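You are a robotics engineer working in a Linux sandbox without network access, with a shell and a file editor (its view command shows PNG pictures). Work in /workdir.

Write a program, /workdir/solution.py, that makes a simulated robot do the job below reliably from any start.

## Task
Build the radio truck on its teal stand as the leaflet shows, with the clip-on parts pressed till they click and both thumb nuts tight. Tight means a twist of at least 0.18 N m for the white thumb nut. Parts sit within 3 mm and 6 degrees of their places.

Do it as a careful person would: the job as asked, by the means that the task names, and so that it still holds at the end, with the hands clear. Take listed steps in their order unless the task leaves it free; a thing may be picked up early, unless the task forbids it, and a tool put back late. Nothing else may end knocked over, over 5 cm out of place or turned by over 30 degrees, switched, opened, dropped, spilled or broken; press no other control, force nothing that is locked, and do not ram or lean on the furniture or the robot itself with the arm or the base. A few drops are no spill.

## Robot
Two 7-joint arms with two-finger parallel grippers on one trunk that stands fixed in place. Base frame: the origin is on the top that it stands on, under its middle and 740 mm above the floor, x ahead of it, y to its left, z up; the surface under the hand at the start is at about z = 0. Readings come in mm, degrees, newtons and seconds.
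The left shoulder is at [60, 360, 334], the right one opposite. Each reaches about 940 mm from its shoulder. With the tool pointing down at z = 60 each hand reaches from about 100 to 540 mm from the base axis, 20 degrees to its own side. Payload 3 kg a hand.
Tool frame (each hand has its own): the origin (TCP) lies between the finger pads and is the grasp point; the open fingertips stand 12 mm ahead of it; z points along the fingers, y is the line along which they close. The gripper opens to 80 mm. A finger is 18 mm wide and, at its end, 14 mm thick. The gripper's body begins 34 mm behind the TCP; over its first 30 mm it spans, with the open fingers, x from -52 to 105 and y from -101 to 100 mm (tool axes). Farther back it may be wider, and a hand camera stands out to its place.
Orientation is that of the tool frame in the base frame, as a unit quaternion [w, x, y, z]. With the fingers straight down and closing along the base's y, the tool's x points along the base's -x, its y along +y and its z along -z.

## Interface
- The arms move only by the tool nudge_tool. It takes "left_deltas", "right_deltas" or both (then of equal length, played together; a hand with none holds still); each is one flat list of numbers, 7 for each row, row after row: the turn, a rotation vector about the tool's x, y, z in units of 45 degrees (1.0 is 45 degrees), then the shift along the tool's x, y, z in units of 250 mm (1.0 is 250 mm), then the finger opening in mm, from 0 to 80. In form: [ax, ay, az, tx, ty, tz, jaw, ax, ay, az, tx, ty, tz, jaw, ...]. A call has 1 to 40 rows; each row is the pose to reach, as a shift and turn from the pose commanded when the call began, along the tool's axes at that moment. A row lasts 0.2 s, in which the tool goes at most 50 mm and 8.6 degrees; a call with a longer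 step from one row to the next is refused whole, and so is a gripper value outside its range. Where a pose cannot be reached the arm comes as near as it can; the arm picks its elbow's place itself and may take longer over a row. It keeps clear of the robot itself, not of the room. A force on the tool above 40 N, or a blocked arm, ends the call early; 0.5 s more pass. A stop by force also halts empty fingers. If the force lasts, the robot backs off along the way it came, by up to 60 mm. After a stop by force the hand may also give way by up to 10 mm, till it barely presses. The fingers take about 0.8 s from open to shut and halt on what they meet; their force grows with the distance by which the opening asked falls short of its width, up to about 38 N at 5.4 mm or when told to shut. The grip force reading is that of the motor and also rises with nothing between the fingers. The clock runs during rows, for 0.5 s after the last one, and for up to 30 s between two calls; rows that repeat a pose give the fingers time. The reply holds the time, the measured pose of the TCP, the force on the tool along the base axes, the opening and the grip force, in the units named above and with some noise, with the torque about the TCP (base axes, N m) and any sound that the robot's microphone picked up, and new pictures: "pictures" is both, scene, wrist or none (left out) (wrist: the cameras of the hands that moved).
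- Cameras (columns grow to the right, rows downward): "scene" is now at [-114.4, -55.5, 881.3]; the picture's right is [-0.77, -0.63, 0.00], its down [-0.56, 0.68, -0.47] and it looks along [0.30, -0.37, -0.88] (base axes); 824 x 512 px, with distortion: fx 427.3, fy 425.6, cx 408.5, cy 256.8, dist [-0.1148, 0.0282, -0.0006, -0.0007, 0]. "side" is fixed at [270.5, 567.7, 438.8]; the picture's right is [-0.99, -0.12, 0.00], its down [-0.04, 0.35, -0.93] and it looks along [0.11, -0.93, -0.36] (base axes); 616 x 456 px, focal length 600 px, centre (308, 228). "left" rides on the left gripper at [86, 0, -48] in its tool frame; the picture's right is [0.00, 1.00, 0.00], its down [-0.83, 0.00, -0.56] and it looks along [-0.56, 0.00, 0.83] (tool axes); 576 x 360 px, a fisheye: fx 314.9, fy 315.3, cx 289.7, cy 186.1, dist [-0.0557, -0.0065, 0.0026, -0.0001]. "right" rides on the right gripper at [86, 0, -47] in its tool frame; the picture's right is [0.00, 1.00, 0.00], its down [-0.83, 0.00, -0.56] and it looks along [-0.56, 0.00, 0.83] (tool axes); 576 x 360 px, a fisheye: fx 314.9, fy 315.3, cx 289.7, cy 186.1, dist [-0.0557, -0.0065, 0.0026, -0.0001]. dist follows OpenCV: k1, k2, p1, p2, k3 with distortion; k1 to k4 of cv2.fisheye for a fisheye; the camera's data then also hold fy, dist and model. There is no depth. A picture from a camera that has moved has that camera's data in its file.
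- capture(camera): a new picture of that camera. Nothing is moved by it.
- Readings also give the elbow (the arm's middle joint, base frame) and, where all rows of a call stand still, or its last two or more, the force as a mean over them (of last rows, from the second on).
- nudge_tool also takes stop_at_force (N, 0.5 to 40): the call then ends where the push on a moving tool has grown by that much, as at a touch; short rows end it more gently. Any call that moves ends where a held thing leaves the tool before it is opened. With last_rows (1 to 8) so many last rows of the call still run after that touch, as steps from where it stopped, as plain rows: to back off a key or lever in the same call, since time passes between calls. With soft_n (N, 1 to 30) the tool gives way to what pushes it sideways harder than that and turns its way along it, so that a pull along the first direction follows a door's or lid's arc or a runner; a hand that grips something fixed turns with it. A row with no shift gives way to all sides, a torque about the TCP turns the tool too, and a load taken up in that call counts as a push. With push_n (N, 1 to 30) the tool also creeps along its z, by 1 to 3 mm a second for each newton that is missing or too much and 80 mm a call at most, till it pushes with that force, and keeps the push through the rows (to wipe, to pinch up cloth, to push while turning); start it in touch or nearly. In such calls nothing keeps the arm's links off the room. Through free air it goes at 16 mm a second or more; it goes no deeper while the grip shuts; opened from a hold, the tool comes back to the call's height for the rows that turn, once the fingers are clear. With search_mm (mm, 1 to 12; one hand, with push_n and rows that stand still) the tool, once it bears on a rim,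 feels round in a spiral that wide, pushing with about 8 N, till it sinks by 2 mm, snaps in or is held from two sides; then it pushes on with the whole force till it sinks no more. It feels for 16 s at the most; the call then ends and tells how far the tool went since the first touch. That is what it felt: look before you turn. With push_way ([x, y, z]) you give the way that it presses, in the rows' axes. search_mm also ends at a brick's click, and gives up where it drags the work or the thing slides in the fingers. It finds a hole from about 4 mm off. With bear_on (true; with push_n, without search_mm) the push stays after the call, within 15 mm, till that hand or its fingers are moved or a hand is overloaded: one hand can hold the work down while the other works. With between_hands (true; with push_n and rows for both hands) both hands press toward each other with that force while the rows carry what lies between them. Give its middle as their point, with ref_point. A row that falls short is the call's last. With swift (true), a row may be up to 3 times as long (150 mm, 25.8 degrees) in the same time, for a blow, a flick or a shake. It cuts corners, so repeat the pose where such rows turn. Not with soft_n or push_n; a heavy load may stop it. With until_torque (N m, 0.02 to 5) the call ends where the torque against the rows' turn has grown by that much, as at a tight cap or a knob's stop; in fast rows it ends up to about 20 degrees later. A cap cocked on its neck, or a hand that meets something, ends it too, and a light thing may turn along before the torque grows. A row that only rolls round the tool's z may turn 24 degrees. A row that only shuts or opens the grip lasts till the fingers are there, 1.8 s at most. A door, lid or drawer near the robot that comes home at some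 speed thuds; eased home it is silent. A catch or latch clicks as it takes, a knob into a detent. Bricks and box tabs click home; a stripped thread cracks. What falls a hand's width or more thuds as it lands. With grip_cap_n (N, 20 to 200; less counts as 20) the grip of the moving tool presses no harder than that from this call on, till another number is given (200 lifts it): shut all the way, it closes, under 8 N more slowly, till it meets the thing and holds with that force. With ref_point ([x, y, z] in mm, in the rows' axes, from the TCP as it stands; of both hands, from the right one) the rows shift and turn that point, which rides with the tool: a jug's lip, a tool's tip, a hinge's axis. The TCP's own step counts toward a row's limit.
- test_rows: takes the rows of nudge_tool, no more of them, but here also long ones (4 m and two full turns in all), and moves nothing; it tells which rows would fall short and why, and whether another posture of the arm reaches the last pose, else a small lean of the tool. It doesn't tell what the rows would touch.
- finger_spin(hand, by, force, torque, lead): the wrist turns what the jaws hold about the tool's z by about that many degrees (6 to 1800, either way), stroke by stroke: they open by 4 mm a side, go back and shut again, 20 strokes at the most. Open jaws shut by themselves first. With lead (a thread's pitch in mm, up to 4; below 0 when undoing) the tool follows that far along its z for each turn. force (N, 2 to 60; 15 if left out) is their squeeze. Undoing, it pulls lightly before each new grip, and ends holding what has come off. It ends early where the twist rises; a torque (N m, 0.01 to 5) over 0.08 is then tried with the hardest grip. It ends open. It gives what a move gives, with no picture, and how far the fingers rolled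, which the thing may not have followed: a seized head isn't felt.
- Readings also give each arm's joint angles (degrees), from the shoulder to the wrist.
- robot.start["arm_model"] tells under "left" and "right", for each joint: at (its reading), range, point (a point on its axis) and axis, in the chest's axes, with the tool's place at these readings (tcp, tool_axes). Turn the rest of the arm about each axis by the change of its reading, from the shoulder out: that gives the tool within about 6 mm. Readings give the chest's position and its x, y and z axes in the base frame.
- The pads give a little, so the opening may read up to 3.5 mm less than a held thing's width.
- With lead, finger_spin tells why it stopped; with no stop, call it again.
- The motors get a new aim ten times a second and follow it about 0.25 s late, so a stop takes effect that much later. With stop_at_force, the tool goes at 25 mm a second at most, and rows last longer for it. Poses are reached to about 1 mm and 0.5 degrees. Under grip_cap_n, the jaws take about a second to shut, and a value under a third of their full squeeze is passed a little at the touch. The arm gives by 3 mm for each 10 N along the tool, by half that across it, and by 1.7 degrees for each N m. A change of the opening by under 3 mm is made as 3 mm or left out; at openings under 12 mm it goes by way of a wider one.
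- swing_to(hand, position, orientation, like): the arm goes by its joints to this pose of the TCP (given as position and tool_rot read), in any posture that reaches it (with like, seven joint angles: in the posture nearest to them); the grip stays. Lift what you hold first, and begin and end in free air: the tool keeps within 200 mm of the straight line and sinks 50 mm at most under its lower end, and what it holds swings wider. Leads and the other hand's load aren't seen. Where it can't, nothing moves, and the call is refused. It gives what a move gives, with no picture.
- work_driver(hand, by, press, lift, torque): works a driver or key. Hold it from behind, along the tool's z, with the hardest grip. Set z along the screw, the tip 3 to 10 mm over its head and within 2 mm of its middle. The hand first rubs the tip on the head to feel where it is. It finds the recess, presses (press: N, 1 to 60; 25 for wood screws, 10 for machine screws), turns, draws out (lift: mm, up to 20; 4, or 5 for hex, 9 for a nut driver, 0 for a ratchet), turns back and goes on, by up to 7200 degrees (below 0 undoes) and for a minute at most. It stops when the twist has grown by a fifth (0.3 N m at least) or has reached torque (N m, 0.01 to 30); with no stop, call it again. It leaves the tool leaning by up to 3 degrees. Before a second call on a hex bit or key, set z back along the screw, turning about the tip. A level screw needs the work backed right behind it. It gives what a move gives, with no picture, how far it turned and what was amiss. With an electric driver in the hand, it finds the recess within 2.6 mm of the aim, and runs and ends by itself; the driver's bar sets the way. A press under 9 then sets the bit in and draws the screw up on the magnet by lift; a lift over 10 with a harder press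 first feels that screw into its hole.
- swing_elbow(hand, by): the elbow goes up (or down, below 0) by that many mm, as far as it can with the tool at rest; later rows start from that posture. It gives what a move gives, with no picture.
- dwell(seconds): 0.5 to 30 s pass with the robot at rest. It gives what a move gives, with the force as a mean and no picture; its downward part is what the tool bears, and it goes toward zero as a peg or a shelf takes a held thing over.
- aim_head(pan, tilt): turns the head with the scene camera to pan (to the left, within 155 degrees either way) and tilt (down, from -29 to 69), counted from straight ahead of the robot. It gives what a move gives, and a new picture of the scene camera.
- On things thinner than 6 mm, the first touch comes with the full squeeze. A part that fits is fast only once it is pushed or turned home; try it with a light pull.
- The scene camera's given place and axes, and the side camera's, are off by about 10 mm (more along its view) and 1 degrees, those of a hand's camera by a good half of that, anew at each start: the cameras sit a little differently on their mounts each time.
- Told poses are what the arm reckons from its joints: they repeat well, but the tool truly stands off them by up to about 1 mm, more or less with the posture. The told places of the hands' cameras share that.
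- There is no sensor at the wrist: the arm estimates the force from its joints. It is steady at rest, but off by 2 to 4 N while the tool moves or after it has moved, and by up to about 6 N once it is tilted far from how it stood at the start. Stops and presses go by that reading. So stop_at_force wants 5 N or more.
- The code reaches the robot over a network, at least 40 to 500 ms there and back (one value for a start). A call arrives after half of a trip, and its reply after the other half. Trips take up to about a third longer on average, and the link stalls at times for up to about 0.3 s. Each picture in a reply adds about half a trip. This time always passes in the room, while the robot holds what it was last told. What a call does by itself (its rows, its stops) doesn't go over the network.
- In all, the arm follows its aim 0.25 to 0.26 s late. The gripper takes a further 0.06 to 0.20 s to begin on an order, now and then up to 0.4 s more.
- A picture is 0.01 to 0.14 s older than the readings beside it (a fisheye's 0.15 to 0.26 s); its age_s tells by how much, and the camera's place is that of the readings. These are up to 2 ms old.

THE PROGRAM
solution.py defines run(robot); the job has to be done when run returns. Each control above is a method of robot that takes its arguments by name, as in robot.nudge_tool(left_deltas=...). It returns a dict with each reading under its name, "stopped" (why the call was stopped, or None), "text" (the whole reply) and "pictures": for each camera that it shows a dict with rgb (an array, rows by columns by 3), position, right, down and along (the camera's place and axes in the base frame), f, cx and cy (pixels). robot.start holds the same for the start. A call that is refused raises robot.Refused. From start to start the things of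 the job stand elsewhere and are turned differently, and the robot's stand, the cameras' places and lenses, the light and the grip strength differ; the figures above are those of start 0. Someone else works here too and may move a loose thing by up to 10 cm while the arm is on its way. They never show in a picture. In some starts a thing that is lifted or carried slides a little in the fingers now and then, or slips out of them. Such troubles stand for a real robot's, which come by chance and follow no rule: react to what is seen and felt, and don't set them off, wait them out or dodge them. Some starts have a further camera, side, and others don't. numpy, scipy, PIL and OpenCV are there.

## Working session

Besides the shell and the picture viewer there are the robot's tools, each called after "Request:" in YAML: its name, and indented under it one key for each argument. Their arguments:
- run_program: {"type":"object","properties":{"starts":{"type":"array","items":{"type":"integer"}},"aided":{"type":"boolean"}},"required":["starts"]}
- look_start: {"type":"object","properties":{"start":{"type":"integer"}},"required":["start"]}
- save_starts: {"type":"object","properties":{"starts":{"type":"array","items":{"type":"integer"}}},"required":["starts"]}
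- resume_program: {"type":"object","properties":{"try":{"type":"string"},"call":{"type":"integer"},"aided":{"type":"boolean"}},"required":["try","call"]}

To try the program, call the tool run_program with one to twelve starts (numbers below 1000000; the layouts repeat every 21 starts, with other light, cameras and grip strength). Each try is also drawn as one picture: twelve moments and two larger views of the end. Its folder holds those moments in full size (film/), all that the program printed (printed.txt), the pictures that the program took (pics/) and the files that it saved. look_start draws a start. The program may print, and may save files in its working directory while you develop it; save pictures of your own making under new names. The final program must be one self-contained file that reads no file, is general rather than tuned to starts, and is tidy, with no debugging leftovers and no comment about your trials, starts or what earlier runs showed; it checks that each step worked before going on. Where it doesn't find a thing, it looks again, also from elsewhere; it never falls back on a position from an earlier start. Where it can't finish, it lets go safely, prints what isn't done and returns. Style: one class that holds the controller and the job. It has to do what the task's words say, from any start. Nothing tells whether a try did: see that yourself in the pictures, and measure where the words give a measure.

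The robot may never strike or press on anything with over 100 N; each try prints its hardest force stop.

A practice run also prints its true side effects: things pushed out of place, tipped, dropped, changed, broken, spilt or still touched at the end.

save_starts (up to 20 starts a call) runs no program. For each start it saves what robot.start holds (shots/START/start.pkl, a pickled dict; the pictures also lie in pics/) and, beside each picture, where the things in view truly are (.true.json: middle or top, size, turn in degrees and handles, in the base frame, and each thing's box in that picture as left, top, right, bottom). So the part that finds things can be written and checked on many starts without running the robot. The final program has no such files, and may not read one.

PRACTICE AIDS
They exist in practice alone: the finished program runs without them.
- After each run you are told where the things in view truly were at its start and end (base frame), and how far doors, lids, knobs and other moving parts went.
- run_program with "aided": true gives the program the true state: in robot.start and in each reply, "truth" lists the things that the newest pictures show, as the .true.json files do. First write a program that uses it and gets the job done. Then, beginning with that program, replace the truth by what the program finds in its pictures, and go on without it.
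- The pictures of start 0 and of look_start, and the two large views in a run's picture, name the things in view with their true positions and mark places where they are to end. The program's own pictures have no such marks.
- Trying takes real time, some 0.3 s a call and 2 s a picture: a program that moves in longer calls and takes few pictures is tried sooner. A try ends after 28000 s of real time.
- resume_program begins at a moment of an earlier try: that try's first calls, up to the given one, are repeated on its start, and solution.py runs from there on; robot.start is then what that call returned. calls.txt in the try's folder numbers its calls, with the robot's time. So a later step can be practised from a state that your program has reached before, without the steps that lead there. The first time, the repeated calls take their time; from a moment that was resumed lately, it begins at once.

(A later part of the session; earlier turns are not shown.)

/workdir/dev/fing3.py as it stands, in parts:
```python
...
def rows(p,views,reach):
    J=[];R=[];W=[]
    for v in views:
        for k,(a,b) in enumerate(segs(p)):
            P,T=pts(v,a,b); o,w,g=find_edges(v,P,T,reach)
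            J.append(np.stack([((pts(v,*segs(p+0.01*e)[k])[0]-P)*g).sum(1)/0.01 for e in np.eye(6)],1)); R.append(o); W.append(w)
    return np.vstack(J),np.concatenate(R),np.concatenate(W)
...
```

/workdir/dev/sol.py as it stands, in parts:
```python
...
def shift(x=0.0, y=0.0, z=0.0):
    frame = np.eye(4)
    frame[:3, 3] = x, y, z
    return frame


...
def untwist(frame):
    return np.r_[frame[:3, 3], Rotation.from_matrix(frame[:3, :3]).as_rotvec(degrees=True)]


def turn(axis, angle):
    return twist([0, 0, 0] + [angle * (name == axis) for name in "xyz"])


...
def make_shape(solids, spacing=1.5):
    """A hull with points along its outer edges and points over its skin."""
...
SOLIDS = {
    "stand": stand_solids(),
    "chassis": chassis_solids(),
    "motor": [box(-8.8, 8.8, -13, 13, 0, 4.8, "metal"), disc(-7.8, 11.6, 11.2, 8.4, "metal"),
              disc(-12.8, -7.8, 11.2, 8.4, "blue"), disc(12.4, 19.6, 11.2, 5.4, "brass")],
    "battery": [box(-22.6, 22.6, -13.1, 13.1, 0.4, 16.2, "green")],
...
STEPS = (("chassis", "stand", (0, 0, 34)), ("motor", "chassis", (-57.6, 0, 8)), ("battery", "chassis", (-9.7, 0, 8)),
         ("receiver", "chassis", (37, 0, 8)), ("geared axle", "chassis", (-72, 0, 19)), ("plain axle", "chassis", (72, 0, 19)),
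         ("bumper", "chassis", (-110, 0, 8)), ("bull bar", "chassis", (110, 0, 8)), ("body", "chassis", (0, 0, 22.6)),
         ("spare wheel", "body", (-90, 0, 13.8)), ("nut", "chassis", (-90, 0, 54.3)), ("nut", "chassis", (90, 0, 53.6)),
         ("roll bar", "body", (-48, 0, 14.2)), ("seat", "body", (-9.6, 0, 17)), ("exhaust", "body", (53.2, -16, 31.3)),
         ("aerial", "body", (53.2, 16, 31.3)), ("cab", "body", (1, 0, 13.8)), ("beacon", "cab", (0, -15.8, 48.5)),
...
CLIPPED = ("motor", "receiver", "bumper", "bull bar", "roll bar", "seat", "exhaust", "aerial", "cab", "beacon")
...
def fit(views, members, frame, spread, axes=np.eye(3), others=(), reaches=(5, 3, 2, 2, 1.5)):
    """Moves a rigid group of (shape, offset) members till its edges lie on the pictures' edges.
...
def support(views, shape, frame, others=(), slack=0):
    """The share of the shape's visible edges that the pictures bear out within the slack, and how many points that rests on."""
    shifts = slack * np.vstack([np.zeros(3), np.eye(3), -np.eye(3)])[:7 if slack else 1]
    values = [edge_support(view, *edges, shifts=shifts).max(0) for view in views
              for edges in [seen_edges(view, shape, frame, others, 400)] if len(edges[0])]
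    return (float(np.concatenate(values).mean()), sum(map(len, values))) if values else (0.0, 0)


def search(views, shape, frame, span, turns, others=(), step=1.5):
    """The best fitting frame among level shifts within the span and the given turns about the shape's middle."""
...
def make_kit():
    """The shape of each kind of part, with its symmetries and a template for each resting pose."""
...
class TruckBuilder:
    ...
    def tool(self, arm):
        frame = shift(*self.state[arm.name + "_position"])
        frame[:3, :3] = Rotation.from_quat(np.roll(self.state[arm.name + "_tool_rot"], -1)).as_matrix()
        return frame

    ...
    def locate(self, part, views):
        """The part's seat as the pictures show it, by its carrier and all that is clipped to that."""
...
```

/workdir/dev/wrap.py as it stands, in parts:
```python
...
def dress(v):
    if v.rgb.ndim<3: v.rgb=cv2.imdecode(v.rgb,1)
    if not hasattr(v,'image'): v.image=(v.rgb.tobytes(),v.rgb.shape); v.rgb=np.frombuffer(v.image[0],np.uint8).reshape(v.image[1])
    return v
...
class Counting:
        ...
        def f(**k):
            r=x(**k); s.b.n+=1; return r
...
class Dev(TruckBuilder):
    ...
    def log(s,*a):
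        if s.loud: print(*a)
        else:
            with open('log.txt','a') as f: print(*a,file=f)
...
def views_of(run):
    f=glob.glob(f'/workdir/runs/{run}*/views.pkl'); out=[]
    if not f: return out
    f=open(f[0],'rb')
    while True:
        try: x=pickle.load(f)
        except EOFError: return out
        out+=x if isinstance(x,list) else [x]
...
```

```bash
cd /workdir; cat src/30_vision.py
```

```text
# ---------------------------------------------------------------- pictures

def grey_of(rgb):
    """The colour that the grey table has in a picture."""
    pixels = rgb[::4, ::4].reshape(-1, 3) + np.float32(1)
    shares = pixels / pixels.mean(1, keepdims=True)
    plain = np.ptp(shares, axis=1) <= max(0.45, np.percentile(np.ptp(shares, axis=1), 20))
    return np.median(shares[plain], 0) * np.median(pixels[plain])


def make_view(picture, correction):
    """A picture with its lens and its camera's frame, as told and as corrected."""
    told = shift(*picture["position"])
    u, _, v = np.linalg.svd(np.array([picture["right"], picture["down"], picture["along"]], float).T)
    told[:3, :3] = u @ v
    image = np.asarray(picture["rgb"], np.uint8).tobytes(), np.shape(picture["rgb"])
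    rgb = np.frombuffer(image[0], np.uint8).reshape(image[1])
    return Record(rgb=rgb, image=image, grey=grey_of(rgb), told=told, frame=told @ correction,
                  blockers=[], focal=np.array([picture["f"], picture.get("fy", picture["f"])]),
                  centre=np.array([picture["cx"], picture["cy"]]), bend=np.array(picture["dist"], float))


@lru_cache(12)
def smoothed(image):
    return cv2.GaussianBlur(np.frombuffer(image[0], np.uint8).reshape(image[1]).astype(np.float32), (0, 0), 0.6)


def bent(view, angle):
    k, square = view.bend, angle * angle
    return 1 + square * (k[0] + square * (k[1] + square * (k[2] + square * k[3])))


def project(view, points):
    """Pixels of points in a hand camera's fisheye picture."""
    local = (points - view.frame[:3, 3]) @ view.frame[:3, :3]
    radius = np.hypot(local[..., 0], local[..., 1]) + 1e-9
    angle = np.minimum(np.arctan2(radius, local[..., 2]), 1.45)
    return local[..., :2] * (angle * bent(view, angle) / radius)[..., None] * view.focal + view.centre


def rays(view, pixels):
    flat = (np.asarray(pixels, float) - view.centre) / view.focal
    radius = norm(flat, axis=-1) + 1e-9
    angle = radius
    for _ in range(10):
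        angle = radius / bent(view, angle)
    local = np.concatenate([flat * (np.sin(angle) / radius)[..., None], np.cos(angle)[..., None]], -1)
    return local @ view.frame[:3, :3].T


def on_level(view, pixels, height):
    ways = rays(view, pixels)
    return view.frame[:3, 3] + ways * ((height - view.frame[2, 3]) / ways[..., 2:])


def in_picture(view, pixels, margin=3):
    height, width = view.rgb.shape[:2]
    x, y = abs(pixels[..., 0] - width / 2), abs(pixels[..., 1] - height / 2)
    return (x < width / 2 - margin) & (y < height / 2 - margin) & (x * x + y * y < (0.545 * width - margin) ** 2)


def sample(image, pixels):
    pixels = np.asarray(pixels, np.float32)
    flat = pixels.reshape(-1, pixels.shape[-2], 2)
    values = cv2.remap(image, flat[..., 0], flat[..., 1], cv2.INTER_LINEAR, borderMode=cv2.BORDER_REPLICATE)
    return values.reshape(pixels.shape[:-1] + image.shape[2:])


def seen_edges(view, shape, frame, others=(), most=700):
    """The shape's edges that this picture shows past the fingers and the other (shape, frame) pairs."""
    eye = view.frame[:3, 3]
    points, tangents = outline(shape, frame, eye, most)
    keep = np.flatnonzero(in_picture(view, project(view, points), 5))
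    for other, place in list(view.blockers) + list(others):
        keep = keep[~hidden(other, place, points[keep], eye)]
    return points[keep], tangents[keep]


def find_edges(view, points, tangents, reach):
    """For each edge point: pixels to the picture's nearest edge, how sure that is, and pixels per mm of motion."""
    pixels = project(view, points)
    along = unit(project(view, points + 0.1 * tangents) - pixels)
    across = along[:, ::-1] * [-1, 1]
    gain = np.stack([((project(view, points + 0.05 * way) - pixels) * across).sum(1) / 0.05 for way in np.eye(3)], 1)
    steps = np.arange(-reach - 1, reach + 1.01, 0.5)
    line = pixels[:, None] + across[:, None] * steps[:, None]
    profile = sum(sample(smoothed(view.image), line + k * along[:, None]) for k in (-1.2, 0, 1.2)) / 3
    slope = norm(profile[:, 2:] - profile[:, :-2], axis=2)
    middle = slope[:, 1:-1]
    merit = np.sqrt(middle) * (middle >= slope[:, :-2]) * (middle >= slope[:, 2:]) * np.exp(-(steps[2:-2] / reach) ** 2)
    best, rows = merit.argmax(1) + 1, np.arange(len(points))
    before, peak, after = slope[rows, best - 1], slope[rows, best], slope[rows, best + 1]
    offset = steps[best + 1] + 0.25 * (before - after) / np.minimum(before - 2 * peak + after, -1e-6)
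    found = (merit.max(1) > 0) & in_picture(view, pixels, reach + 2)
    return np.where(found, offset, 0), found * peak ** 2 / (peak ** 2 + 49), gain


def robust_step(slopes, offsets, weights, stiffness, pull, reach):
    """Least-squares step that discounts stray edges and is held back by a prior."""
    step = np.zeros(slopes.shape[1])
    for _ in range(6):
        weight = weights / (1 + ((offsets - slopes @ step) / max(0.5, reach / 4)) ** 2) ** 2
        step = np.linalg.solve(slopes.T @ (slopes * weight[:, None]) + stiffness,
                               slopes.T @ (weight * offsets) + stiffness @ pull)
    return step


def fit(views, members, frame, spread, axes=np.eye(3), others=(), reaches=(5, 3, 2, 2, 1.5)):
    """Moves a rigid group of (shape, offset) members till its edges lie on the pictures' edges.

    spread says how far the frame may be off, in shifts along and turns about the given axes."""
    basis = np.kron(np.eye(2), axes)
    stiffness = 3 * basis @ np.diag(np.array(spread, float) ** -2) @ basis.T
    start, edges = frame, []
    for index, reach in enumerate(reaches):
        if index % 2 == 0:
            edges = []
            for view in views:
                for shape, offset in members:
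                    rest = [(s, frame @ o) for s, o in members if o is not offset] + list(others)
                    points, tangents = seen_edges(view, shape, frame @ offset, rest)
                    if len(points):
                        edges.append((view, apply(inv(frame), points), tangents @ frame[:3, :3]))
        if not edges:
            return frame
        rows = []
        for view, points, tangents in edges:
            points = apply(frame, points)
            zoom = np.clip(230 / norm(points.mean(0) - view.frame[:3, 3]), 1, max(1, reach / 2))
            offsets, weights, gain = find_edges(view, points, tangents @ frame[:3, :3].T, round(2 * reach * zoom) / 2)
            rows.append(np.c_[gain, np.radians(np.cross(points - frame[:3, 3], gain)), offsets, weights])
        rows = np.vstack(rows)
        pull = np.r_[start[:3, 3] - frame[:3, 3], untwist(start @ inv(frame))[3:]]
        frame = moved(frame, robust_step(rows[:, :6], rows[:, 6], rows[:, 7], stiffness, pull, reach))
    return frame


def edge_field(image, floor=1.5):
    """Per pixel, how surely a thin edge passes, as a vector at twice the angle of its normal."""
    dx, dy = cv2.Sobel(image, cv2.CV_32F, 1, 0, scale=1 / 8), cv2.Sobel(image, cv2.CV_32F, 0, 1, scale=1 / 8)
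    mix = np.full((1, 3), 1 / 3, np.float32)
    xx, yy, xy = (cv2.GaussianBlur(cv2.transform(a * b, mix), (0, 0), 0.7) for a, b in ((dx, dx), (dy, dy), (dx, dy)))
    vectors = cv2.merge([xx - yy, 2 * xy])
    energy = cv2.magnitude(xx - yy, 2 * xy) + 1e-6
    slope = np.sqrt(energy)
    ridge = np.maximum(slope - 0.8 * cv2.GaussianBlur(slope, (0, 0), 3), 0) ** 2
    noise = max(0.5, floor * float(np.median(slope[::3, ::3]))) ** 2
    return vectors * (ridge / (ridge + noise) / energy)[..., None]


@lru_cache(24)
def field_of(image, blur):
    return cv2.GaussianBlur(field_of(image, 0), (0, 0), blur) if blur else edge_field(smoothed(image))


def edge_support(view, points, tangents, blur=0.0, shifts=np.zeros((1, 3))):
    """For each shift and edge point, how well the picture bears that edge out (-1 to 1)."""
    along = unit(project(view, points + 0.1 * tangents) - project(view, points))
    wanted = np.c_[along[:, 1] ** 2 - along[:, 0] ** 2, -2 * along[:, 0] * along[:, 1]].astype(np.float32)
    pixels = project(view, points + shifts[:, None])
    return np.einsum("spk,pk->sp", sample(field_of(view.image, blur), pixels), wanted) * in_picture(view, pixels)


def support(views, shape, frame, others=(), slack=0):
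    """The share of the shape's visible edges that the pictures bear out within the slack, and how many points that rests on."""
    shifts = slack * np.vstack([np.zeros(3), np.eye(3), -np.eye(3)])[:7 if slack else 1]
    values = [edge_support(view, *edges, shifts=shifts).max(0) for view in views
              for edges in [seen_edges(view, shape, frame, others, 400)] if len(edges[0])]
    return (float(np.concatenate(values).mean()), sum(map(len, values))) if values else (0.0, 0)


def search(views, shape, frame, span, turns, others=(), step=1.5):
    """The best fitting frame among level shifts within the span and the given turns about the shape's middle."""
    line = np.arange(-span, span + 0.01, step)
    shifts = np.array([[x, y, 0] for x in line for y in line])
    middle = shift(*apply(frame, shape.middle))
    best = -np.inf, frame
    for angles in turns:
        place = middle @ twist(np.r_[0, 0, 0, angles]) @ inv(middle) @ frame
        total = np.zeros(len(shifts))
        for view in views:
            points, tangents = seen_edges(view, shape, place, others, 220)
            if len(points):
                blur = round(0.9 * step * view.focal[0] / norm(middle[:3, 3] - view.frame[:3, 3])) / 2
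                total += edge_support(view, points, tangents, blur, shifts).sum(1) / (len(points) + 20)
        if total.max() > best[0]:
            best = total.max(), shift(*shifts[total.argmax()]) @ place
    return best[1]


def imprint(view, shape, frame, others):
    """The edges that the picture shows on a held shape past the others, as points and directions in the tool's frame."""
    field, eye = field_of(view.image, 0), view.frame[:3, 3]
    pixels = np.argwhere(norm(field, axis=2) > 0.7)[::2, ::-1]
    pixels = pixels[in_picture(view, pixels, 4)]
    enter, leave = cast(shape, apply(inv(frame), eye), rays(view, pixels) @ frame[:3, :3])
    depth = np.where(enter < leave + 4, enter, np.inf).min(1)
    pixels, depth = pixels[np.isfinite(depth)], depth[np.isfinite(depth), None]
    angles = np.arctan2(*field[pixels[:, 1], pixels[:, 0]].T[::-1]) / 2
    points, further = (eye + depth * rays(view, pixels + step * np.c_[-np.sin(angles), np.cos(angles)]) for step in (0, 1))
    keep = np.flatnonzero(~np.any([hidden(*blocker, points, eye) for blocker in view.blockers + others], 0))
    keep = keep[::len(keep) // 300 + 1]
    return apply(inv(view.tool), points[keep]), unit(further - points)[keep] @ view.tool[:3, :3]


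def best_slide(view, marks, leeway, middle, angles, step, count, blur):
    """Of the slides and turns between the pads round the middle one, the likeliest for these marks, and how well it fits.

    A thing slides down most readily; other ways count for nothing from the leeway on."""
    slides = middle[:3, 3] + step * np.mgrid[-count:count + 1, :1, -count:count + 1].reshape(3, -1).T
    moves = slides @ view.tool[:3, :3].T
    doubts = norm(moves[:, :2], axis=1) / leeway + np.maximum(moves[:, 2] / leeway, -moves[:, 2] / 50)
    found = []
    for angle in untwist(middle)[4] + angles:
        frame = view.tool @ turn("y", angle)
        scores = edge_support(view, apply(frame, marks[0]), marks[1] @ frame[:3, :3].T, blur, moves).mean(1)
        scores *= np.maximum(1 - doubts - abs(angle) / (4 * leeway), 0)
        found.append((shift(*slides[scores.argmax()]) @ turn("y", angle), scores.max()))
    return max(found, key=lambda each: each[1])


def track(view, marks, leeway, others):
    """How a held thing with this imprint has slid in the tool's frame, if the picture plainly shows it past the others."""
    points, eye = apply(view.tool, marks[0]), view.frame[:3, 3]
    if len(points) < 20 or any(hidden(*other, points - drop, eye).mean() > 0.1 for other in others for drop in (0, [0, 0, 6])):
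        return np.eye(4)
    still = best_slide(view, marks, 30, np.eye(4), np.arange(-1, 1.1, 0.5), 0.25, 2, 0)[1]
    rough = best_slide(view, marks, leeway, np.eye(4), np.arange(-24, 25, 3), 1, 11, 1.5)[0]
    slide, score = best_slide(view, marks, leeway, rough, np.arange(-3, 3.1, 0.75), 0.3, 4, 0)
    return slide if score > max(0.25, still + 0.12) else np.eye(4)


def teal_blob(rgb):
    """The pixels of the largest teal patch."""
    hue, colourful, bright = cv2.split(cv2.cvtColor(np.ascontiguousarray(rgb), cv2.COLOR_RGB2HSV))
    mask = ((abs(hue.astype(int) - 90) < 12) & (colourful > 85) & (bright > 20)).astype(np.uint8)
    count, labels, stats, _ = cv2.connectedComponentsWithStats(cv2.morphologyEx(mask, cv2.MORPH_OPEN, np.ones((3, 3))))
    return np.argwhere(labels == 1 + stats[1:, 4].argmax())[:, ::-1] if count > 1 else np.zeros((0, 2))


def head_ray(picture, pixel):
    lens = np.array([[picture["f"], 0, picture["cx"]], [0, picture.get("fy", picture["f"]), picture["cy"]], [0, 0, 1]])
    flat = cv2.undistortPoints(np.array([[pixel]], float), lens, np.array(picture.get("dist", [0] * 5), float))
    return np.r_[flat.ravel(), 1] @ np.array([picture["right"], picture["down"], picture["along"]])


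def rough_mount(views, stand):
    """The camera's correction and the stand's frame that match the stand's teal outline in the pictures."""
    ways = np.array([[np.cos(angle), np.sin(angle)] for angle in np.arange(16) * np.pi / 8])
    blobs = [teal_blob(view.rgb) for view in views]
    extents = [(blob @ ways.T).max(0) for blob in blobs]
    middle = np.median([on_level(view, blob.mean(0), 12) for view, blob in zip(views, blobs)], 0)

    def misfit(values):
        corners = apply(shift(*values[6:8]) @ turn("z", values[8]), stand.corners[:16])
        for view in views:
            view.frame = view.told @ twist(values)
        misses = [(project(view, corners) @ ways.T).max(0) - extent for view, extent in zip(views, extents)]
        return np.concatenate(misses + [values[:3] / 8, values[3:6]])

    best = min((least_squares(misfit, np.r_[np.zeros(6), middle[:2], yaw], loss="soft_l1") for yaw in (-150, -90, -30)),
               key=lambda result: result.cost).x
    return twist(best), shift(*best[6:8]) @ turn("z", best[8])


def pad_edges(view):
    """Points and directions (base frame) along the edges of both finger pads."""
    ends = PAD_EDGES + [0, view.opening / 2, 0]
    starts, stops = apply(view.tool, np.vstack([ends, ends * [1, -1, 1]])).transpose(1, 0, 2)
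    return np.linspace(starts, stops, 10).reshape(-1, 3), np.tile(unit(stops - starts), (10, 1))


def match_pads(views, correction):
    """The camera's correction, shifted across its view so that the finger pads fall on their edges in the pictures."""
    shifts, scores = np.mgrid[-7:7.1:0.5, -7:7.1:0.5, 0:1].reshape(3, -1).T, 0
    for view in views:
        view.frame = view.told @ correction
        scores += edge_support(view, *pad_edges(view), 1.0, -shifts @ view.frame[:3, :3].T).sum(1)
    return correction @ shift(*shifts[scores.argmax()])


def fit_mount(views, shape, frame, correction, reaches, pads=True):
    """Refines the camera's correction and an upright shape's frame together, on the edges of the shape and the pads."""
    stiffness = 3 * np.diag(np.array([6, 6, 6, 1, 1, 1, 20, 20, 0.5, 10.0]) ** -2)
    for reach in reaches:
        rows = []
        for view in views:
            view.frame = view.told @ correction
            for (points, tangents), free in [(seen_edges(view, shape, frame), 1)] + [(pad_edges(view), 0)] * pads:
                offsets, weights, gain = find_edges(view, points, tangents, reach)
                axes, turning = view.frame[:3, :3], np.radians(np.cross(points - view.frame[:3, 3], gain))
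                yawing = np.radians(np.cross(points - frame[:3, 3], gain))[:, 2]
                rows.append(np.c_[-gain @ axes, -turning @ axes, free * gain, free * yawing, offsets, weights * (3 - 2 * free)])
        rows, pull = np.vstack(rows), np.r_[-untwist(correction), 0, 0, -frame[2, 3], 0]
        step = robust_step(rows[:, :10], rows[:, 10], rows[:, 11], stiffness, pull, reach)
        correction, frame = correction @ twist(step), moved(frame, np.r_[step[6:9], 0, 0, step[9]])
    for view in views:
        view.frame = view.told @ correction
    return correction, frame


def find_mount(views, shape):
    """The camera's correction and the stand's frame, from pictures that show the stand."""
    correction, frame = rough_mount(views, shape)
    correction, frame = fit_mount(views, shape, frame, correction, (6, 4, 3), pads=False)
    frame = max((frame, frame @ turn("z", 180)), key=lambda each: support(views, shape, each)[0])
    return fit_mount(views, shape, frame, match_pads(views, correction), (6, 5, 4, 3, 2, 2, 2, 1.5))
```

```bash
cd /workdir
cat dev/st_peck.py; cat > dev/t_yaw.py <<'EOF'
"true yaw and tilt of held parts at the last picture before pecking"
from wrap import *
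import sys,re,os
NAME={'motor':'truck motor','receiver':'radio receiver','bumper':'truck bumper','bull bar':'bull bar','roll bar':'roll bar','seat':'truck seat'}
out={}
for d in sorted(sum([glob.glob('/workdir/runs/%s*/log.txt'%a) for a in sys.argv[1:]],[])):
    run=d.split('/')[-2]; vs=views_of(run); kind=None
    for l in open(d):
        m=re.match(r'(\d+) == (.*) (left|right) \S+ \[(.*?)\].*\[(\d+) (\d+)\]',l)
        if m: kind,lean=m[2],m[6]
        m=re.match(r'(\d+) pecks \[(.*?)\]',l)
        if m and kind in NAME:
            v=[v for v in vs if v.n<int(m[1])][-1]; t=[t for t in v.truth if t['name']==NAME[kind]]; c=[t for w in vs if w.n<=v.n for t in w.truth if t['name']=='truck chassis'][-1]
            if t and 'yaw' in t[0]: out.setdefault(kind,[]).append('%+d/t%d/L%s/n%d'%((t[0]['yaw']-c['yaw']+90)%180-90,t[0]['tilt'],lean,len(m[2].split())))
for k,x in out.items(): print(k,' '.join(x))
EOF
cd dev; ../py t_yaw.py 060 064 066 067 | cut -c1-700
```

```text
import re,glob,sys
rows=[]
for f in sorted(sum([glob.glob(f'/workdir/runs/{r}*/log.txt') for r in sys.argv[1:]],[])):
    L=open(f).read().splitlines(); kind=None
    for i,l in enumerate(L):
        w=l.split()
        if len(w)<2: continue
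        if w[1]=='==': kind=' '.join(w[2:4]) if w[3] not in('left','right') else w[2]; arm='l' if ' left ' in l else 'r'; tilt=l.split('[')[-1].strip(']').split()[-1]
        if w[1]=='carrier': cz=float(l.split('[')[1].split()[2])
        if w[1]=='pecks':
            h=[float(x) for x in l.split('[')[1].split(']')[0].split()]; nxt=' '.join(L[i+1:i+6]); nxt=re.split('carrier|pecks|--',nxt)[0]
            rows.append((kind,'%s%s%s cz%+.1f %s%s'%(f.split('start')[1].split('/')[0],arm,tilt,cz,h[:1] if len(h)==1 else '%s..%d..%s'%(h[:3],len(h),h[-1]),'' if 'snap' in nxt or 'snap' in L[i-1] else ' NO')))
for k in dict.fromkeys(k for k,_ in rows): print(k,'|',' | '.join(r for kk,r in rows if kk==k).replace('[','').replace(']','').replace(',',''))
motor -1/t0/L0/n1 +0/t0/L0/n1 +0/t0/L0/n1 +0/t0/L7/n1 +0/t0/L0/n1 +0/t0/L0/n1 +0/t0/L7/n1 +0/t0/L0/n1 +0/t1/L0/n1 +0/t0/L0/n1 +0/t0/L0/n1 +0/t0/L0/n1 +0/t0/L0/n1 -1/t0/L32/n1 +0/t0/L0/n1 -1/t0/L0/n1 +1/t3/L0/n1 +0/t0/L0/n3 -1/t0/L0/n1 +0/t0/L32/n1
receiver +0/t0/L0/n1 +0/t0/L0/n3 +1/t0/L7/n1 +0/t0/L7/n13 +0/t0/L0/n1 +0/t0/L0/n1 +1/t0/L0/n2 +0/t0/L0/n1 +1/t0/L0/n4 +0/t0/L0/n1 +1/t0/L7/n1 +0/t0/L0/n1 +0/t0/L0/n1 +0/t0/L7/n3 +0/t0/L7/n1 +0/t0/L0/n1 +0/t0/L7/n1 -1/t0/L0/n1 +0/t0/L8/n1 +21/t0/L24/n1 +32/t0/L0/n1 +0/t0/L0/n1 +0/t0/L0/n1
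bumper +0/t0/L7/n1 +0/t0/L7/n1 +1/t0/L15/n1 -1/t1/L15/n1 +0/t0/L7/n1 +0/t0/L16/n1 +0/t0/L7/n1 +0/t0/L15/n1 +0/t4/L7/n15 +1/t13/L7/n5 +0/t0/L15/n1 +0/t0/L16/n1 +0/t0/L7/n1 +0/t0/L7/n1 +2/t0/L15/n1 +0/t0/L7/n1 -1/t0/L16/n1 -1/t1/L8/n1 -1/t0/L15/n1 +1/t0/L15/n1
bull bar +0/t2/L64/n1 +0/t5/L64/n21 +1/t13/L64/n21 +0/t0/L32/n1 +0/t1/L56/n1 +0/t1/L56/n5 +0/t2/L64/n4 +0/t0/L32/n8 +0/t0/L56/n1 +1/t1/L56/n4 +0/t0/L48/n1 +0/t0/L64/n1 +0/t1/L48/n1 +0/t0/L56/n12 +0/t0/L40/n2 +0/t1/L64/n2 +0/t0/L64/n2 +0/t0/L64/n1 +0/t1/L56/n1 +0/t1/L32/n1 +0/t0/L64/n1 +0/t1/L56/n1 -1/t0/L48/n1
roll bar -5/t1/L48/n21 -4/t0/L48/n21 +0/t0/L0/n1 +0/t1/L0/n5 +2/t1/L48/n1 +2/t1/L48/n21 +3/t1/L48/n21 +2/t1/L48/n21 +3/t1/L48/n8 -4/t1/L48/n21 -4/t6/L48/n21 +1/t1/L48/n1 +1/t1/L48/n1 +0/t0/L48/n1 +1/t1/L48/n1 +0/t1/L48/n1 +0/t0/L48/n4 +1/t1/L48/n1 +0/t0/L48/n4 +0/t0/L48/n3 -4/t1/L48/n21 -4/t4/L48/n21
seat +0/t2/L0/n1 +1/t0/L0/n3 +0/t0/L7/n1 -1/t0/L0/n3 +0/t1/L0/n3 +1/t0/L7/n1 +0/t0/L0/n1 -1/t0/L0/n1 -1/t1/L0/n5 -1/t136/L15/n1 +0/t107/L0/n21 +0/t117/L0/n16 -1/t0/L0/n3 +0/t1/L7/n1 +0/t0/L0/n1 -1/t0/L0/n3 +0/t0/L0/n1 -1/t0/L16/n2 -1/t0/L0/n1
```

```bash
cd /workdir/dev; cat > t_h.py <<'EOF'
"1-dof yaw of the held roll bar against truth"
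from wrap import *
import sys,re
S=make_shape(SOLIDS['roll bar'])
for d in sorted(sum([glob.glob('/workdir/runs/%s*/log.txt'%a) for a in sys.argv[1:]],[])):
    run=d.split('/')[-2]; vs=views_of(run); out=[]
    for v in vs:
        h=[T for k,T,st in v.things if k=='roll bar' and st=='held']; t=[t for t in v.truth if t['name']=='roll bar']
        if not h or not t: continue
        dress(v); T=h[0]; angles=np.arange(-8,8.1,1)
        truck=[(make_shape(SOLIDS[k]),F) for k,F,st in v.things if st=='fitted' and k=='body'][:0]
        F=fit([v],[(S,np.eye(4))],T,(0.7,0.3,0.7,0.3,0.7,4),T[:3,:3],reaches=(8,6,4,3,2,2))
        sc=[support([v],S,T@turn('z',a),slack=0.4)[0] for a in angles]
        true=(t[0]['yaw']-np.degrees(np.arctan2(T[1,0],T[0,0]))+90)%180-90 if T[2,2]>0.98 else np.nan
        out.append('%d:%+.0f|%+.1f(%.2f/%.2f)|%+d'%(v.n,true,untwist(inv(T)@F)[5],support([v],S,F)[0],support([v],S,T)[0],angles[np.argmax(sc)]))
    print(run,' '.join(out[:9]),flush=True)
EOF
../py t_h.py 060 064 066 067 | cut -c1-330
```

```text
060_start4 171:+nan|+0.7(0.46/0.26)|-1 177:+nan|+1.5(0.41/0.28)|+0 964:+nan|+3.2(0.30/0.25)|+2 968:+nan|+1.3(0.41/0.42)|+3 983:+nan|-0.4(0.67/0.53)|+1 988:-4|+1.3(0.55/0.06)|+8 990:-5|+1.0(0.45/0.12)|+8 992:-5|+0.2(0.05/0.05)|+8 1018:-5|+0.8(0.05/0.04)|+8
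060_start5 
060_start7 129:+nan|-2.3(0.51/0.36)|-1 133:+nan|-0.1(0.58/0.27)|+0 628:+nan|+0.4(0.74/0.37)|+5 633:+1|+1.9(0.89/0.36)|+8 635:+1|+0.8(0.61/0.51)|+7 637:+1|+1.1(0.36/0.25)|-3
060_start9 627:+nan|-1.4(0.26/0.23)|-3 632:+nan|+0.6(0.59/0.50)|-1 645:+nan|+2.4(0.55/0.42)|+8 650:+2|+0.8(0.90/0.58)|+5 652:+2|+0.6(0.55/0.35)|+4 654:+2|+0.2(0.06/0.06)|+4 680:+3|+0.5(0.04/0.04)|+8
064_start0 1025:+nan|-1.4(0.66/0.57)|-3 1065:+nan|-0.0(0.20/0.18)|+2 1069:+nan|+1.6(0.39/0.32)|-2 1083:+nan|+1.3(0.69/0.58)|+4 1088:+2|-2.3(0.82/0.41)|-8 1090:+3|-1.3(0.44/0.31)|-7 1092:+3|-0.2(0.04/0.05)|+0 1118:+3|+0.1(0.01/0.01)|+6
064_start10 215:+nan|+0.5(0.35/0.33)|+1 219:+nan|+0.5(0.49/0.40)|+0
064_start2 716:+nan|-0.3(0.58/0.44)|-1 720:+nan|-0.7(0.62/0.50)|-3 733:+nan|+0.5(0.62/0.54)|+3 738:-4|-4.8(0.69/0.45)|-8 740:-4|-2.9(0.17/0.09)|-7 742:-4|-0.2(-0.00/-0.00)|+0 768:-5|+0.2(0.00/-0.00)|+3
064_start3 
066_start27 112:+nan|+1.1(0.33/0.29)|+1 116:+nan|+1.7(0.27/-0.03)|+6 157:+nan|+0.2(0.56/0.53)|+0 161:+nan|-0.1(0.67/0.63)|+0
066_start29 126:+nan|+1.0(0.48/0.26)|+1 135:+nan|+0.4(0.74/0.74)|+0 643:+nan|+2.9(0.75/0.65)|+5 649:+1|+0.1(0.85/0.76)|+1 651:+1|+0.4(0.82/0.71)|-1 653:+1|-0.1(0.51/0.50)|+1
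066_start32 131:+nan|+0.3(0.45/0.12)|-3 140:+nan|-1.4(0.60/0.31)|-3 801:+nan|+1.3(0.47/0.39)|+1 806:+nan|+0.2(0.49/0.55)|+0 821:+nan|+1.3(0.47/0.43)|+8 826:+1|+4.7(0.60/0.02)|+8 828:+1|+4.9(0.41/-0.03)|+8 830:+1|+1.0(0.01/-0.00)|+7
066_start33 131:+nan|-1.9(0.44/0.36)|-1 136:+nan|-0.0(0.65/0.52)|+0 645:+nan|+3.3(0.30/0.22)|+3 649:+nan|+1.8(0.60/0.46)|+1 664:+nan|+2.3(0.69/0.54)|+4 669:-0|-0.3(0.92/0.91)|+0 671:-0|-0.6(0.79/0.81)|-2 673:+0|+0.4(0.09/0.11)|-5
066_start34 683:+nan|+0.6(0.52/0.42)|+1 687:+nan|+0.8(0.68/0.50)|+1 700:+nan|+3.9(0.79/0.66)|+8 705:+1|+5.0(0.93/0.24)|+8 707:+0|+4.2(0.46/0.19)|+2 709:+1|-0.4(0.00/-0.00)|+5
066_start35 691:+nan|+0.1(0.30/0.16)|+0 696:+nan|+0.4(0.48/0.42)|+0 711:+nan|+2.9(0.64/0.48)|+7 716:+0|+2.1(0.84/0.70)|+5 718:+0|+3.3(0.47/0.12)|+5 720:+0|-0.2(-0.00/0.00)|-4
067_start42 962:+nan|-1.1(0.60/0.42)|-1 967:+nan|-1.3(0.67/0.35)|-1 982:+nan|+2.0(0.62/0.53)|+4 987:+0|+2.3(0.91/0.29)|+5 989:+1|+1.6(0.73/0.60)|+0 991:+1|+3.4(0.28/0.10)|+2
067_start45 148:+nan|+1.1(0.50/0.38)|+2 152:+nan|+1.8(0.58/0.13)|+4 724:+nan|+1.9(0.68/0.51)|+5 729:+0|+1.8(0.91/0.68)|+4 731:+0|+1.5(0.64/0.61)|+3 733:+1|+1.9(0.17/0.14)|+8
067_start48 225:+nan|+0.2(0.50/0.49)|+0 229:+nan|+0.5(0.68/0.58)|+1 921:+nan|-0.6(0.89/0.84)|-4 926:-0|-2.3(0.94/0.80)|-1 928:+0|-0.7(0.47/0.46)|+3 930:+0|+0.4(0.03/0.02)|-6
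067_start52 134:+nan|+0.7(0.57/0.48)|+0 139:+nan|+3.2(0.60/0.44)|+3
067_start54 131:+nan|-0.6(0.42/0.36)|+1 136:+nan|-0.7(0.59/0.34)|-1 664:+nan|-0.5(0.33/0.31)|-2 668:+nan|+0.1(0.56/0.47)|+0 683:+nan|+2.5(0.76/0.60)|+4 688:+1|+2.1(0.92/0.80)|+4 690:+1|+3.9(0.72/0.24)|+1 692:+1|+2.3(0.07/0.07)|+2
067_start56 983:+nan|+1.1(0.36/0.08)|+8 987:+nan|+2.0(0.54/0.12)|+6 1002:+nan|+0.3(0.70/0.53)|+1 1007:-5|-3.5(0.84/0.41)|-8 1009:-5|-3.8(0.63/0.36)|-8 1011:-5|-0.5(0.10/0.11)|-8 1037:-6|-0.2(0.13/0.13)|+5
```

```bash
cd /workdir/dev; cat > t_loc.py <<'EOF'
"locate(): plain fit against search + fit, on logged pictures"
from wrap import *
import sys,re
kit=make_kit(); CAR={k:c for k,c,_ in STEPS}; SP=(1.5,1.5,0.7,0.3,0.3,0.7); rows=[]
for d in sorted(sum([glob.glob('/workdir/runs/%s*/log.txt'%a) for a in sys.argv[1:]],[])):
    run=d.split('/')[-2]; vs=views_of(run); kind=None; L=open(d).read().splitlines(); out=[]
    for i,l in enumerate(L):
        m=re.match(r'(\d+) (?:==|--) (\D*?) (left|right|\d)',l)
        if m: kind,n0=m[2],int(m[1])
        if ' carrier ' in l and i+1<len(L) and re.match(r'\d+ +(pecks|sink|steady|stopped)',L[i+1]):
            n=int(l.split()[0]); last=[v for v in vs if v.n<=n][-1]; C=[T for k,T,st in last.things if k==CAR[kind] and st=='fitted']
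            if not C: continue
            C=C[0]; views=[dress(v) for v in vs if n0<v.n<=n and v.hand==last.hand and norm(v.tool[:2,3]-C[:2,3])<125 and v.tool[2,3]>C[2,3]+15][-6:]
            for v in views: v.blockers+= [(kit[k],T) for k,T,st in v.things if st=='held']
            grp=[(k,T) for k,T,st in last.things if st=='fitted' and (k==CAR[kind] or (k in CLIPPED and CAR[k]==CAR[kind]))]
            members=[(kit[k],inv(C)@T) for k,T in grp]; others=[(kit[k],T) for k,T,st in last.things if st!='held' and not any(T is U for _,U in grp)]
            def sup(F):
                s=np.array([support(views,h,F@o,[(a,F@b) for a,b in members if b is not o]+others) for h,o in members]); return (s[:,0]*s[:,1]).sum()/max(1,s[:,1].sum()),s[:,1].sum()
            t0=time.time(); A=fit(views,members,C,SP,others=others); t1=time.time()
            S=search(views,kit[CAR[kind]],C,3,[(0,0,a) for a in(0,-1,1)],others+[(h,C@o) for h,o in members if h is not kit[CAR[kind]]],0.75)
            B=fit(views,members,S,SP,others=others,reaches=(3,2,2,1.5,1.5)); t2=time.time()
            seat=shift(*[p for k,c,p in STEPS if k==kind][0]); a,b=sup(A),sup(B); dd=((B-A)@seat)[:2,3]
            rows.append((a[0],b[0],norm(dd),t1-t0,t2-t1))
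            if norm(dd)>0.7: out.append('%d %s/%s %.2f>%.2f(%d) d%.1f,%.1f'%(n,kind,last.hand[0],a[0],b[0],a[1],*dd))
    print(run,' | '.join(out),flush=True)
r=np.array(rows); print(len(r),r.mean(0),'better',((r[:,1]>r[:,0]+0.03)&(r[:,2]>0.7)).sum(),'worse',((r[:,1]<r[:,0]-0.03)&(r[:,2]>0.7)).sum())
EOF
(../py t_loc.py 066 > /tmp/a1.txt 2>&1 &); timeout 560 ../py t_loc.py 067 2>&1 | cut -c1-900; cut -c1-900 /tmp/a1.txt
```

```text
067_start42 754 bull bar/r 0.00>0.00(0) d-3.0,-3.0 | 991 roll bar/r 0.59>0.59(310) d0.1,-0.9 | 1037 seat/l 0.44>0.14(1401) d-0.1,-3.4 | 1043 seat/l 0.43>0.13(1811) d0.0,-3.4
067_start45 529 bull bar/r 0.00>0.00(0) d-3.0,-3.0 | 702 nut/l 0.45>0.44(177) d1.0,0.5 | 733 roll bar/l 0.56>0.54(299) d-0.7,0.7
067_start48 794 spare wheel/l 0.36>0.65(1969) d2.9,-0.1 | 894 nut/l 0.26>0.63(106) d1.8,0.7 | 930 roll bar/r 0.50>0.61(295) d-0.3,-2.5 | 1085 cab/l 0.40>0.39(4358) d0.1,0.7
067_start52 285 battery/l 0.06>0.10(895) d3.1,-3.0 | 360 receiver/l 0.03>-0.01(507) d3.7,3.5 | 972 receiver/r 0.05>0.03(561) d4.1,1.0
067_start54 433 bumper/l 0.42>0.54(831) d-0.0,-0.7 | 487 bull bar/r 0.00>0.00(0) d-3.0,-3.0 | 602 nut/l 0.38>0.42(639) d0.7,-0.8 | 692 roll bar/l 0.52>0.51(310) d0.2,1.7 | 755 exhaust/l 0.44>0.41(1678) d0.4,-1.7
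067_start56 261 motor/l 0.40>0.36(515) d-0.3,0.7 | 367 plain axle/r 0.26>0.48(1149) d-1.6,0.5 | 501 body/l 0.25>0.38(2588) d-1.4,-0.8 | 515 body/l 0.41>0.60(216) d-2.5,-0.1 | 523 body/l 0.33>0.08(218) d-0.0,-3.6 | 580 body/l 0.28>0.42(3635) d-1.5,-0.0 | 588 body/l 0.26>0.41(2412) d-1.9,-0.0 | 596 body/l 0.27>0.44(1313) d-1.7,-0.2 | 842 nut/l 0.13>0.21(1936) d1.5,-1.7 | 850 nut/l 0.14>0.21(1935) d0.8,-1.7 | 858 nut/l 0.14>0.13(1940) d-3.5,-2.4 | 900 nut/l 0.14>0.09(1692) d0.3,-3.0 | 908 nut/l 0.15>0.08(1693) d0.2,-3.1 | 916 nut/l 0.15>0.08(1689) d-0.1,-3.0 | 1011 roll bar/l 0.22>0.51(300) d-0.9,0.2
124 [0.43 0.44 0.74 0.23 0.3 ] better 15 worse 8
066_start27 484 battery/l 0.10>0.38(1089) d1.5,0.3 | 533 geared axle/l 0.31>0.43(1758) d2.2,-0.6 | 590 bumper/l 0.35>0.31(824) d-0.2,-2.1 | 619 bumper/l 0.31>0.28(1072) d-0.1,-2.1 | 642 bumper/l 0.34>0.31(560) d-0.1,0.9 | 832 body/l 0.28>0.33(927) d0.4,-1.7
066_start29 619 nut/l 0.38>0.42(188) d3.5,0.1 | 653 roll bar/r 0.44>0.51(318) d0.4,1.5 | 703 exhaust/l 0.47>0.47(1583) d0.9,-1.0 | 811 beacon/r 0.53>0.51(856) d1.2,-0.2
066_start32 364 bumper/l 0.36>0.56(908) d0.0,-1.7 | 668 nut/l 0.59>0.61(348) d0.5,-1.7 | 723 nut/l 0.28>0.55(2152) d-0.5,-3.2 | 731 nut/l 0.27>0.55(2055) d-0.6,-3.2 | 739 nut/l 0.26>0.55(1979) d-0.6,-3.1 | 925 exhaust/l 0.38>0.38(1340) d0.8,-2.0
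066_start33 245 motor/l 0.35>0.33(1052) d0.2,1.1 | 356 plain axle/r 0.33>0.55(938) d-2.6,0.3 | 413 bumper/l 0.27>0.30(443) d0.0,0.7 | 466 bull bar/r 0.31>0.24(600) d0.4,-1.4 | 619 nut/l 0.43>0.16(583) d0.4,-4.2 | 673 roll bar/l 0.50>0.53(309) d-0.8,1.3 | 893 seat/l 0.14>0.21(1283) d-1.3,0.4 | 904 seat/l 0.17>0.26(683) d-0.3,3.3 | 996 seat/l 0.08>0.28(2630) d-1.1,2.3
066_start34 286 motor/l 0.40>0.40(562) d0.0,1.0 | 317 battery/l 0.41>0.47(1592) d0.1,0.8 | 490 bull bar/r 0.29>0.49(1928) d3.2,-0.3 | 506 bull bar/r 0.29>0.49(2402) d3.1,-0.2 | 660 nut/l 0.46>0.45(771) d-0.5,0.5 | 815 exhaust/l 0.47>0.42(1552) d0.1,-2.4
066_start35 321 motor/l 0.29>0.37(510) d0.8,0.1 | 427 plain axle/r 0.24>0.44(1228) d-2.6,0.1 | 457 bumper/l 0.35>0.31(767) d0.3,-0.8 | 627 nut/r 0.31>0.30(1900) d1.3,0.9 | 668 nut/l 0.32>0.21(1687) d-5.3,-2.0
114 [0.42 0.44 0.75 0.23 0.3 ] better 20 worse 7
```

```bash
cd /workdir; sed -n '/^STEPS/,$p' src/20_parts.py | cut -c1-170; grep -n "fit(" src/*.py | cut -c1-170; grep -n "def spiral" -A8 src/*.py; sed -n '/^def settle/,/^def proposals/p;/^def pin_down/,/^def /p;/^def find_near/,/^def /p' src/35_detect.py | head -90
```

```text
STEPS = (("chassis", "stand", (0, 0, 34)), ("motor", "chassis", (-57.6, 0, 8)), ("battery", "chassis", (-9.7, 0, 8)),
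         ("receiver", "chassis", (37, 0, 8)), ("geared axle", "chassis", (-72, 0, 19)), ("plain axle", "chassis", (72, 0, 19)),
         ("bumper", "chassis", (-110, 0, 8)), ("bull bar", "chassis", (110, 0, 8)), ("body", "chassis", (0, 0, 22.6)),
         ("spare wheel", "body", (-90, 0, 13.8)), ("nut", "chassis", (-90, 0, 54.3)), ("nut", "chassis", (90, 0, 53.6)),
         ("roll bar", "body", (-48, 0, 14.2)), ("seat", "body", (-9.6, 0, 17)), ("exhaust", "body", (53.2, -16, 31.3)),
         ("aerial", "body", (53.2, 16, 31.3)), ("cab", "body", (1, 0, 13.8)), ("beacon", "cab", (0, -15.8, 48.5)),
         ("beacon", "cab", (0, 15.8, 48.5)))
CLIPPED = ("motor", "receiver", "bumper", "bull bar", "roll bar", "seat", "exhaust", "aerial", "cab", "beacon")
# How high a part stands over its seat while it rests on top of the studs.
STUD = 3.7
# The pitch of the posts' thread, and how far above its seat a nut begins on it.
PITCH, THREAD = 1.0, 6.0
# How far above its seat a part first meets what it goes on; studs stand 4 mm high.
ENTRIES = {"chassis": 7, "battery": 6, "geared axle": 12, "plain axle": 12, "body": 37, "spare wheel": 28, "nut": 11}
# How far above its seat the body meets the front post a second time, at the hole in its hood.
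LEDGE = 28
# Parts that hide their seat from the hand's camera.
HIDING = ("chassis", "body", "spare wheel", "nut", "cab")
# Parts far out on the chassis, which tips off its stand unless its other end is held down while they are pressed.
OUTBOARD = ("motor", "bumper", "bull bar")
# Parts that might fall off if they were let go before they click.
TOPPLING = ("bull bar", "exhaust", "aerial", "beacon")
src/30_vision.py:109:def fit(views, members, frame, spread, axes=np.eye(3), others=(), reaches=(5, 3, 2, 2, 1.5)):
src/30_vision.py:255:    def misfit(values):
src/35_detect.py:187:    return fit(views, members, middle, spread, others=others) @ members[0][1]
src/35_detect.py:207:    options = [fit(views, [(shape, np.eye(4))], option, (2, 2, 2, 2, 2, 3), others=others) for option in options]
src/55_find.py:141:        frame = fit(views, members, carrier.frame, (1.5, 1.5, 0.7, 0.3, 0.3, 0.7), others=self.things(*group))
src/10_geo.py:60:def spiral(radius):
src/10_geo.py-61-    """Level shifts that wind outward to the radius and end in the middle."""
src/10_geo.py-62-    shares = np.r_[np.arange(1, 25) / 24, 0]
src/10_geo.py-63-    return [shift(*radius * share ** 0.7 * np.array([np.cos(19 * share), np.sin(19 * share)])) for share in shares]
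src/10_geo.py-64-
src/10_geo.py-65-
src/10_geo.py-66-def box(x0, x1, y0, y1, z0, z1, colour):
src/10_geo.py-67-    return np.array([[x, y, z] for x in (x0, x1) for y in (y0, y1) for z in (z0, z1)], float), colour
src/10_geo.py-68-
def settle(views, shape, frame, others):
    """Fits a resting shape to the pictures; where it leans on one of the others, it may be raised and tilted."""
    middle = shift(*apply(frame, shape.middle))
    members = [(shape, inv(middle) @ frame)]
    flat = shift(z=-apply(frame, shape.corners)[:, 2].min()) @ frame
    leans = overlap(shape, shift(z=-2) @ flat, others) > 0 or abs(flat[2, 3] - frame[2, 3]) > 2
    spread = (3, 3, 3, 5, 5, 4) if leans else (3, 3, 0.5, 0.4, 0.4, 4)
    return fit(views, members, middle, spread, others=others) @ members[0][1]


def pin_down(views, shape, frame, others, span, loyalty=0):
def pin_down(views, shape, frame, others, span, loyalty=0):
    """The best fit of a resting shape near the frame, either way round; turning it round costs the loyalty."""
    """The best fit of a resting shape near the frame, either way round; turning it round costs the loyalty."""
    middle = shift(*apply(frame, shape.middle))
    middle = shift(*apply(frame, shape.middle))
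    others = [(other, place) for other, place in others
    others = [(other, place) for other, place in others
              if norm(apply(place, other.middle) - middle[:3, 3]) < other.radius + shape.radius + 70]
              if norm(apply(place, other.middle) - middle[:3, 3]) < other.radius + shape.radius + 70]
    upright = shape.symmetries[:, :3, :3] @ frame[2, :3] @ frame[2, :3] > 0.98
    upright = shape.symmetries[:, :3, :3] @ frame[2, :3] @ frame[2, :3] > 0.98
    step = min(6, 150 / shape.radius)
    step = min(6, 150 / shape.radius)
    turns = [(0,)] if upright.sum() > 2 else [(angle - step, angle, angle + step) for angle in (0, 180)[:3 - upright.sum()]]
    turns = [(0,)] if upright.sum() > 2 else [(angle - step, angle, angle + step) for angle in (0, 180)[:3 - upright.sum()]]
    options = [frame] + [search(views, shape, frame, span, np.outer(each, (0, 0, 1)), others) for each in turns]
    options = [frame] + [search(views, shape, frame, span, np.outer(each, (0, 0, 1)), others) for each in turns]
    options = [settle(views, shape, option, others) for option in options]
    options = [settle(views, shape, option, others) for option in options]
    return max(options, key=lambda option: merit_of(views, shape, option, others) - loyalty * apart(option, frame)[1] / 180)
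    return max(options, key=lambda option: merit_of(views, shape, option, others) - loyalty * apart(option, frame)[1] / 180)




def find_near(views, shape, seat, others):
def find_near(views, shape, seat, others):
def find_near(views, shape, seat, others):
    """The frame of a part that should be on its seat but may be askew, and the merit of that fit."""
    """The frame of a part that should be on its seat but may be askew, and the merit of that fit."""
    turns = np.mgrid[-2:3, -2:3, -1:2].reshape(3, -1).T * min(12, 400 / shape.radius) @ seat[:3, :3].T
    turns = np.mgrid[-2:3, -2:3, -1:2].reshape(3, -1).T * min(12, 400 / shape.radius) @ seat[:3, :3].T
    options = [seat] + [search(views[-1:], shape, seat, 9, each, others) for each in (turns, [(0, 0, 180)])]
    options = [seat] + [search(views[-1:], shape, seat, 9, each, others) for each in (turns, [(0, 0, 180)])]
    options = [fit(views, [(shape, np.eye(4))], option, (2, 2, 2, 2, 2, 3), others=others) for option in options]
    options = [fit(views, [(shape, np.eye(4))], option, (2, 2, 2, 2, 2, 3), others=others) for option in options]
    merits = [merit_of(views, shape, option, others) + 0.08 * (option is options[0]) for option in options]
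    merits = [merit_of(views, shape, option, others) + 0.08 * (option is options[0]) for option in options]
    return options[np.argmax(merits)], max(merits)
    return options[np.argmax(merits)], max(merits)




def find_parts(chart, views, kit, kinds, others, allowed, tumbled, doubt):
def find_parts(chart, views, kit, kinds, others, allowed, tumbled, doubt):
    """Yields (kind, frame, merit) for those of the kinds that the chart shows, given the (shape, frame) pairs known.

    Unless they may have tumbled, parts that stand firmly are only sought the right way up.
    doubt gives for a kind and a frame what is to be taken off its merit."""
    stack, others = evidence(chart), list(others)
    strength = cv2.dilate(cv2.blur(norm(chart.edges[1:7], axis=3).max(0), (5, 5)), np.ones((17, 17)))
    busy = allowed & (chart.seen > 0.1) & ((strength > 0.18) | (norm(hues(chart.colours[3]), axis=2) > 0.3))
    busy[1::2], busy[:, 1::2] = False, False
    for shape, frame in others:
        if shape is not kit["stand"]:
            busy &= ~footprint(chart, shape, frame, 3)
            stack[:, :, RIM:-RIM, RIM:-RIM] *= ~footprint(chart, shape, frame, 1)
    for kind in sorted(kinds, key=FINDING_ORDER.index):
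        shape, options = kit[kind], []
        templates = [each for each in shape.templates
                     if tumbled or each.pose[2, 2] > (-0.5 if kind in UNSTEADY else 0.99)]
        for score, frame in proposals(chart, stack, busy, shape, templates, 6)[:10]:
            near = best_views(views, apply(frame, shape.middle), 6)
            if near and score > 0.3:
                frame = settle(near, shape, frame, others)
                if overlap(shape, frame, others) < 0.03:
                    hidden_away = support(near, shape, frame, others)[1] < 40
                    options.append((merit_of(near, shape, frame, others) + 0.6 * score - 0.3 * hidden_away - doubt(kind, frame), frame))
        merit, frame = max(options, key=lambda each: each[0], default=(0, None))
        if merit > 0.62:
            near = best_views(views, apply(frame, shape.middle), 8)
            frame = right_way(near, shape, pin_down(near, shape, frame, others, shape.radius / 6), others)
            others.append((shape, frame))
            busy &= ~footprint(chart, shape, frame, 6)
            stack[:, :, RIM:-RIM, RIM:-RIM] *= ~footprint(chart, shape, frame, 2)
            yield kind, frame, merit
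```

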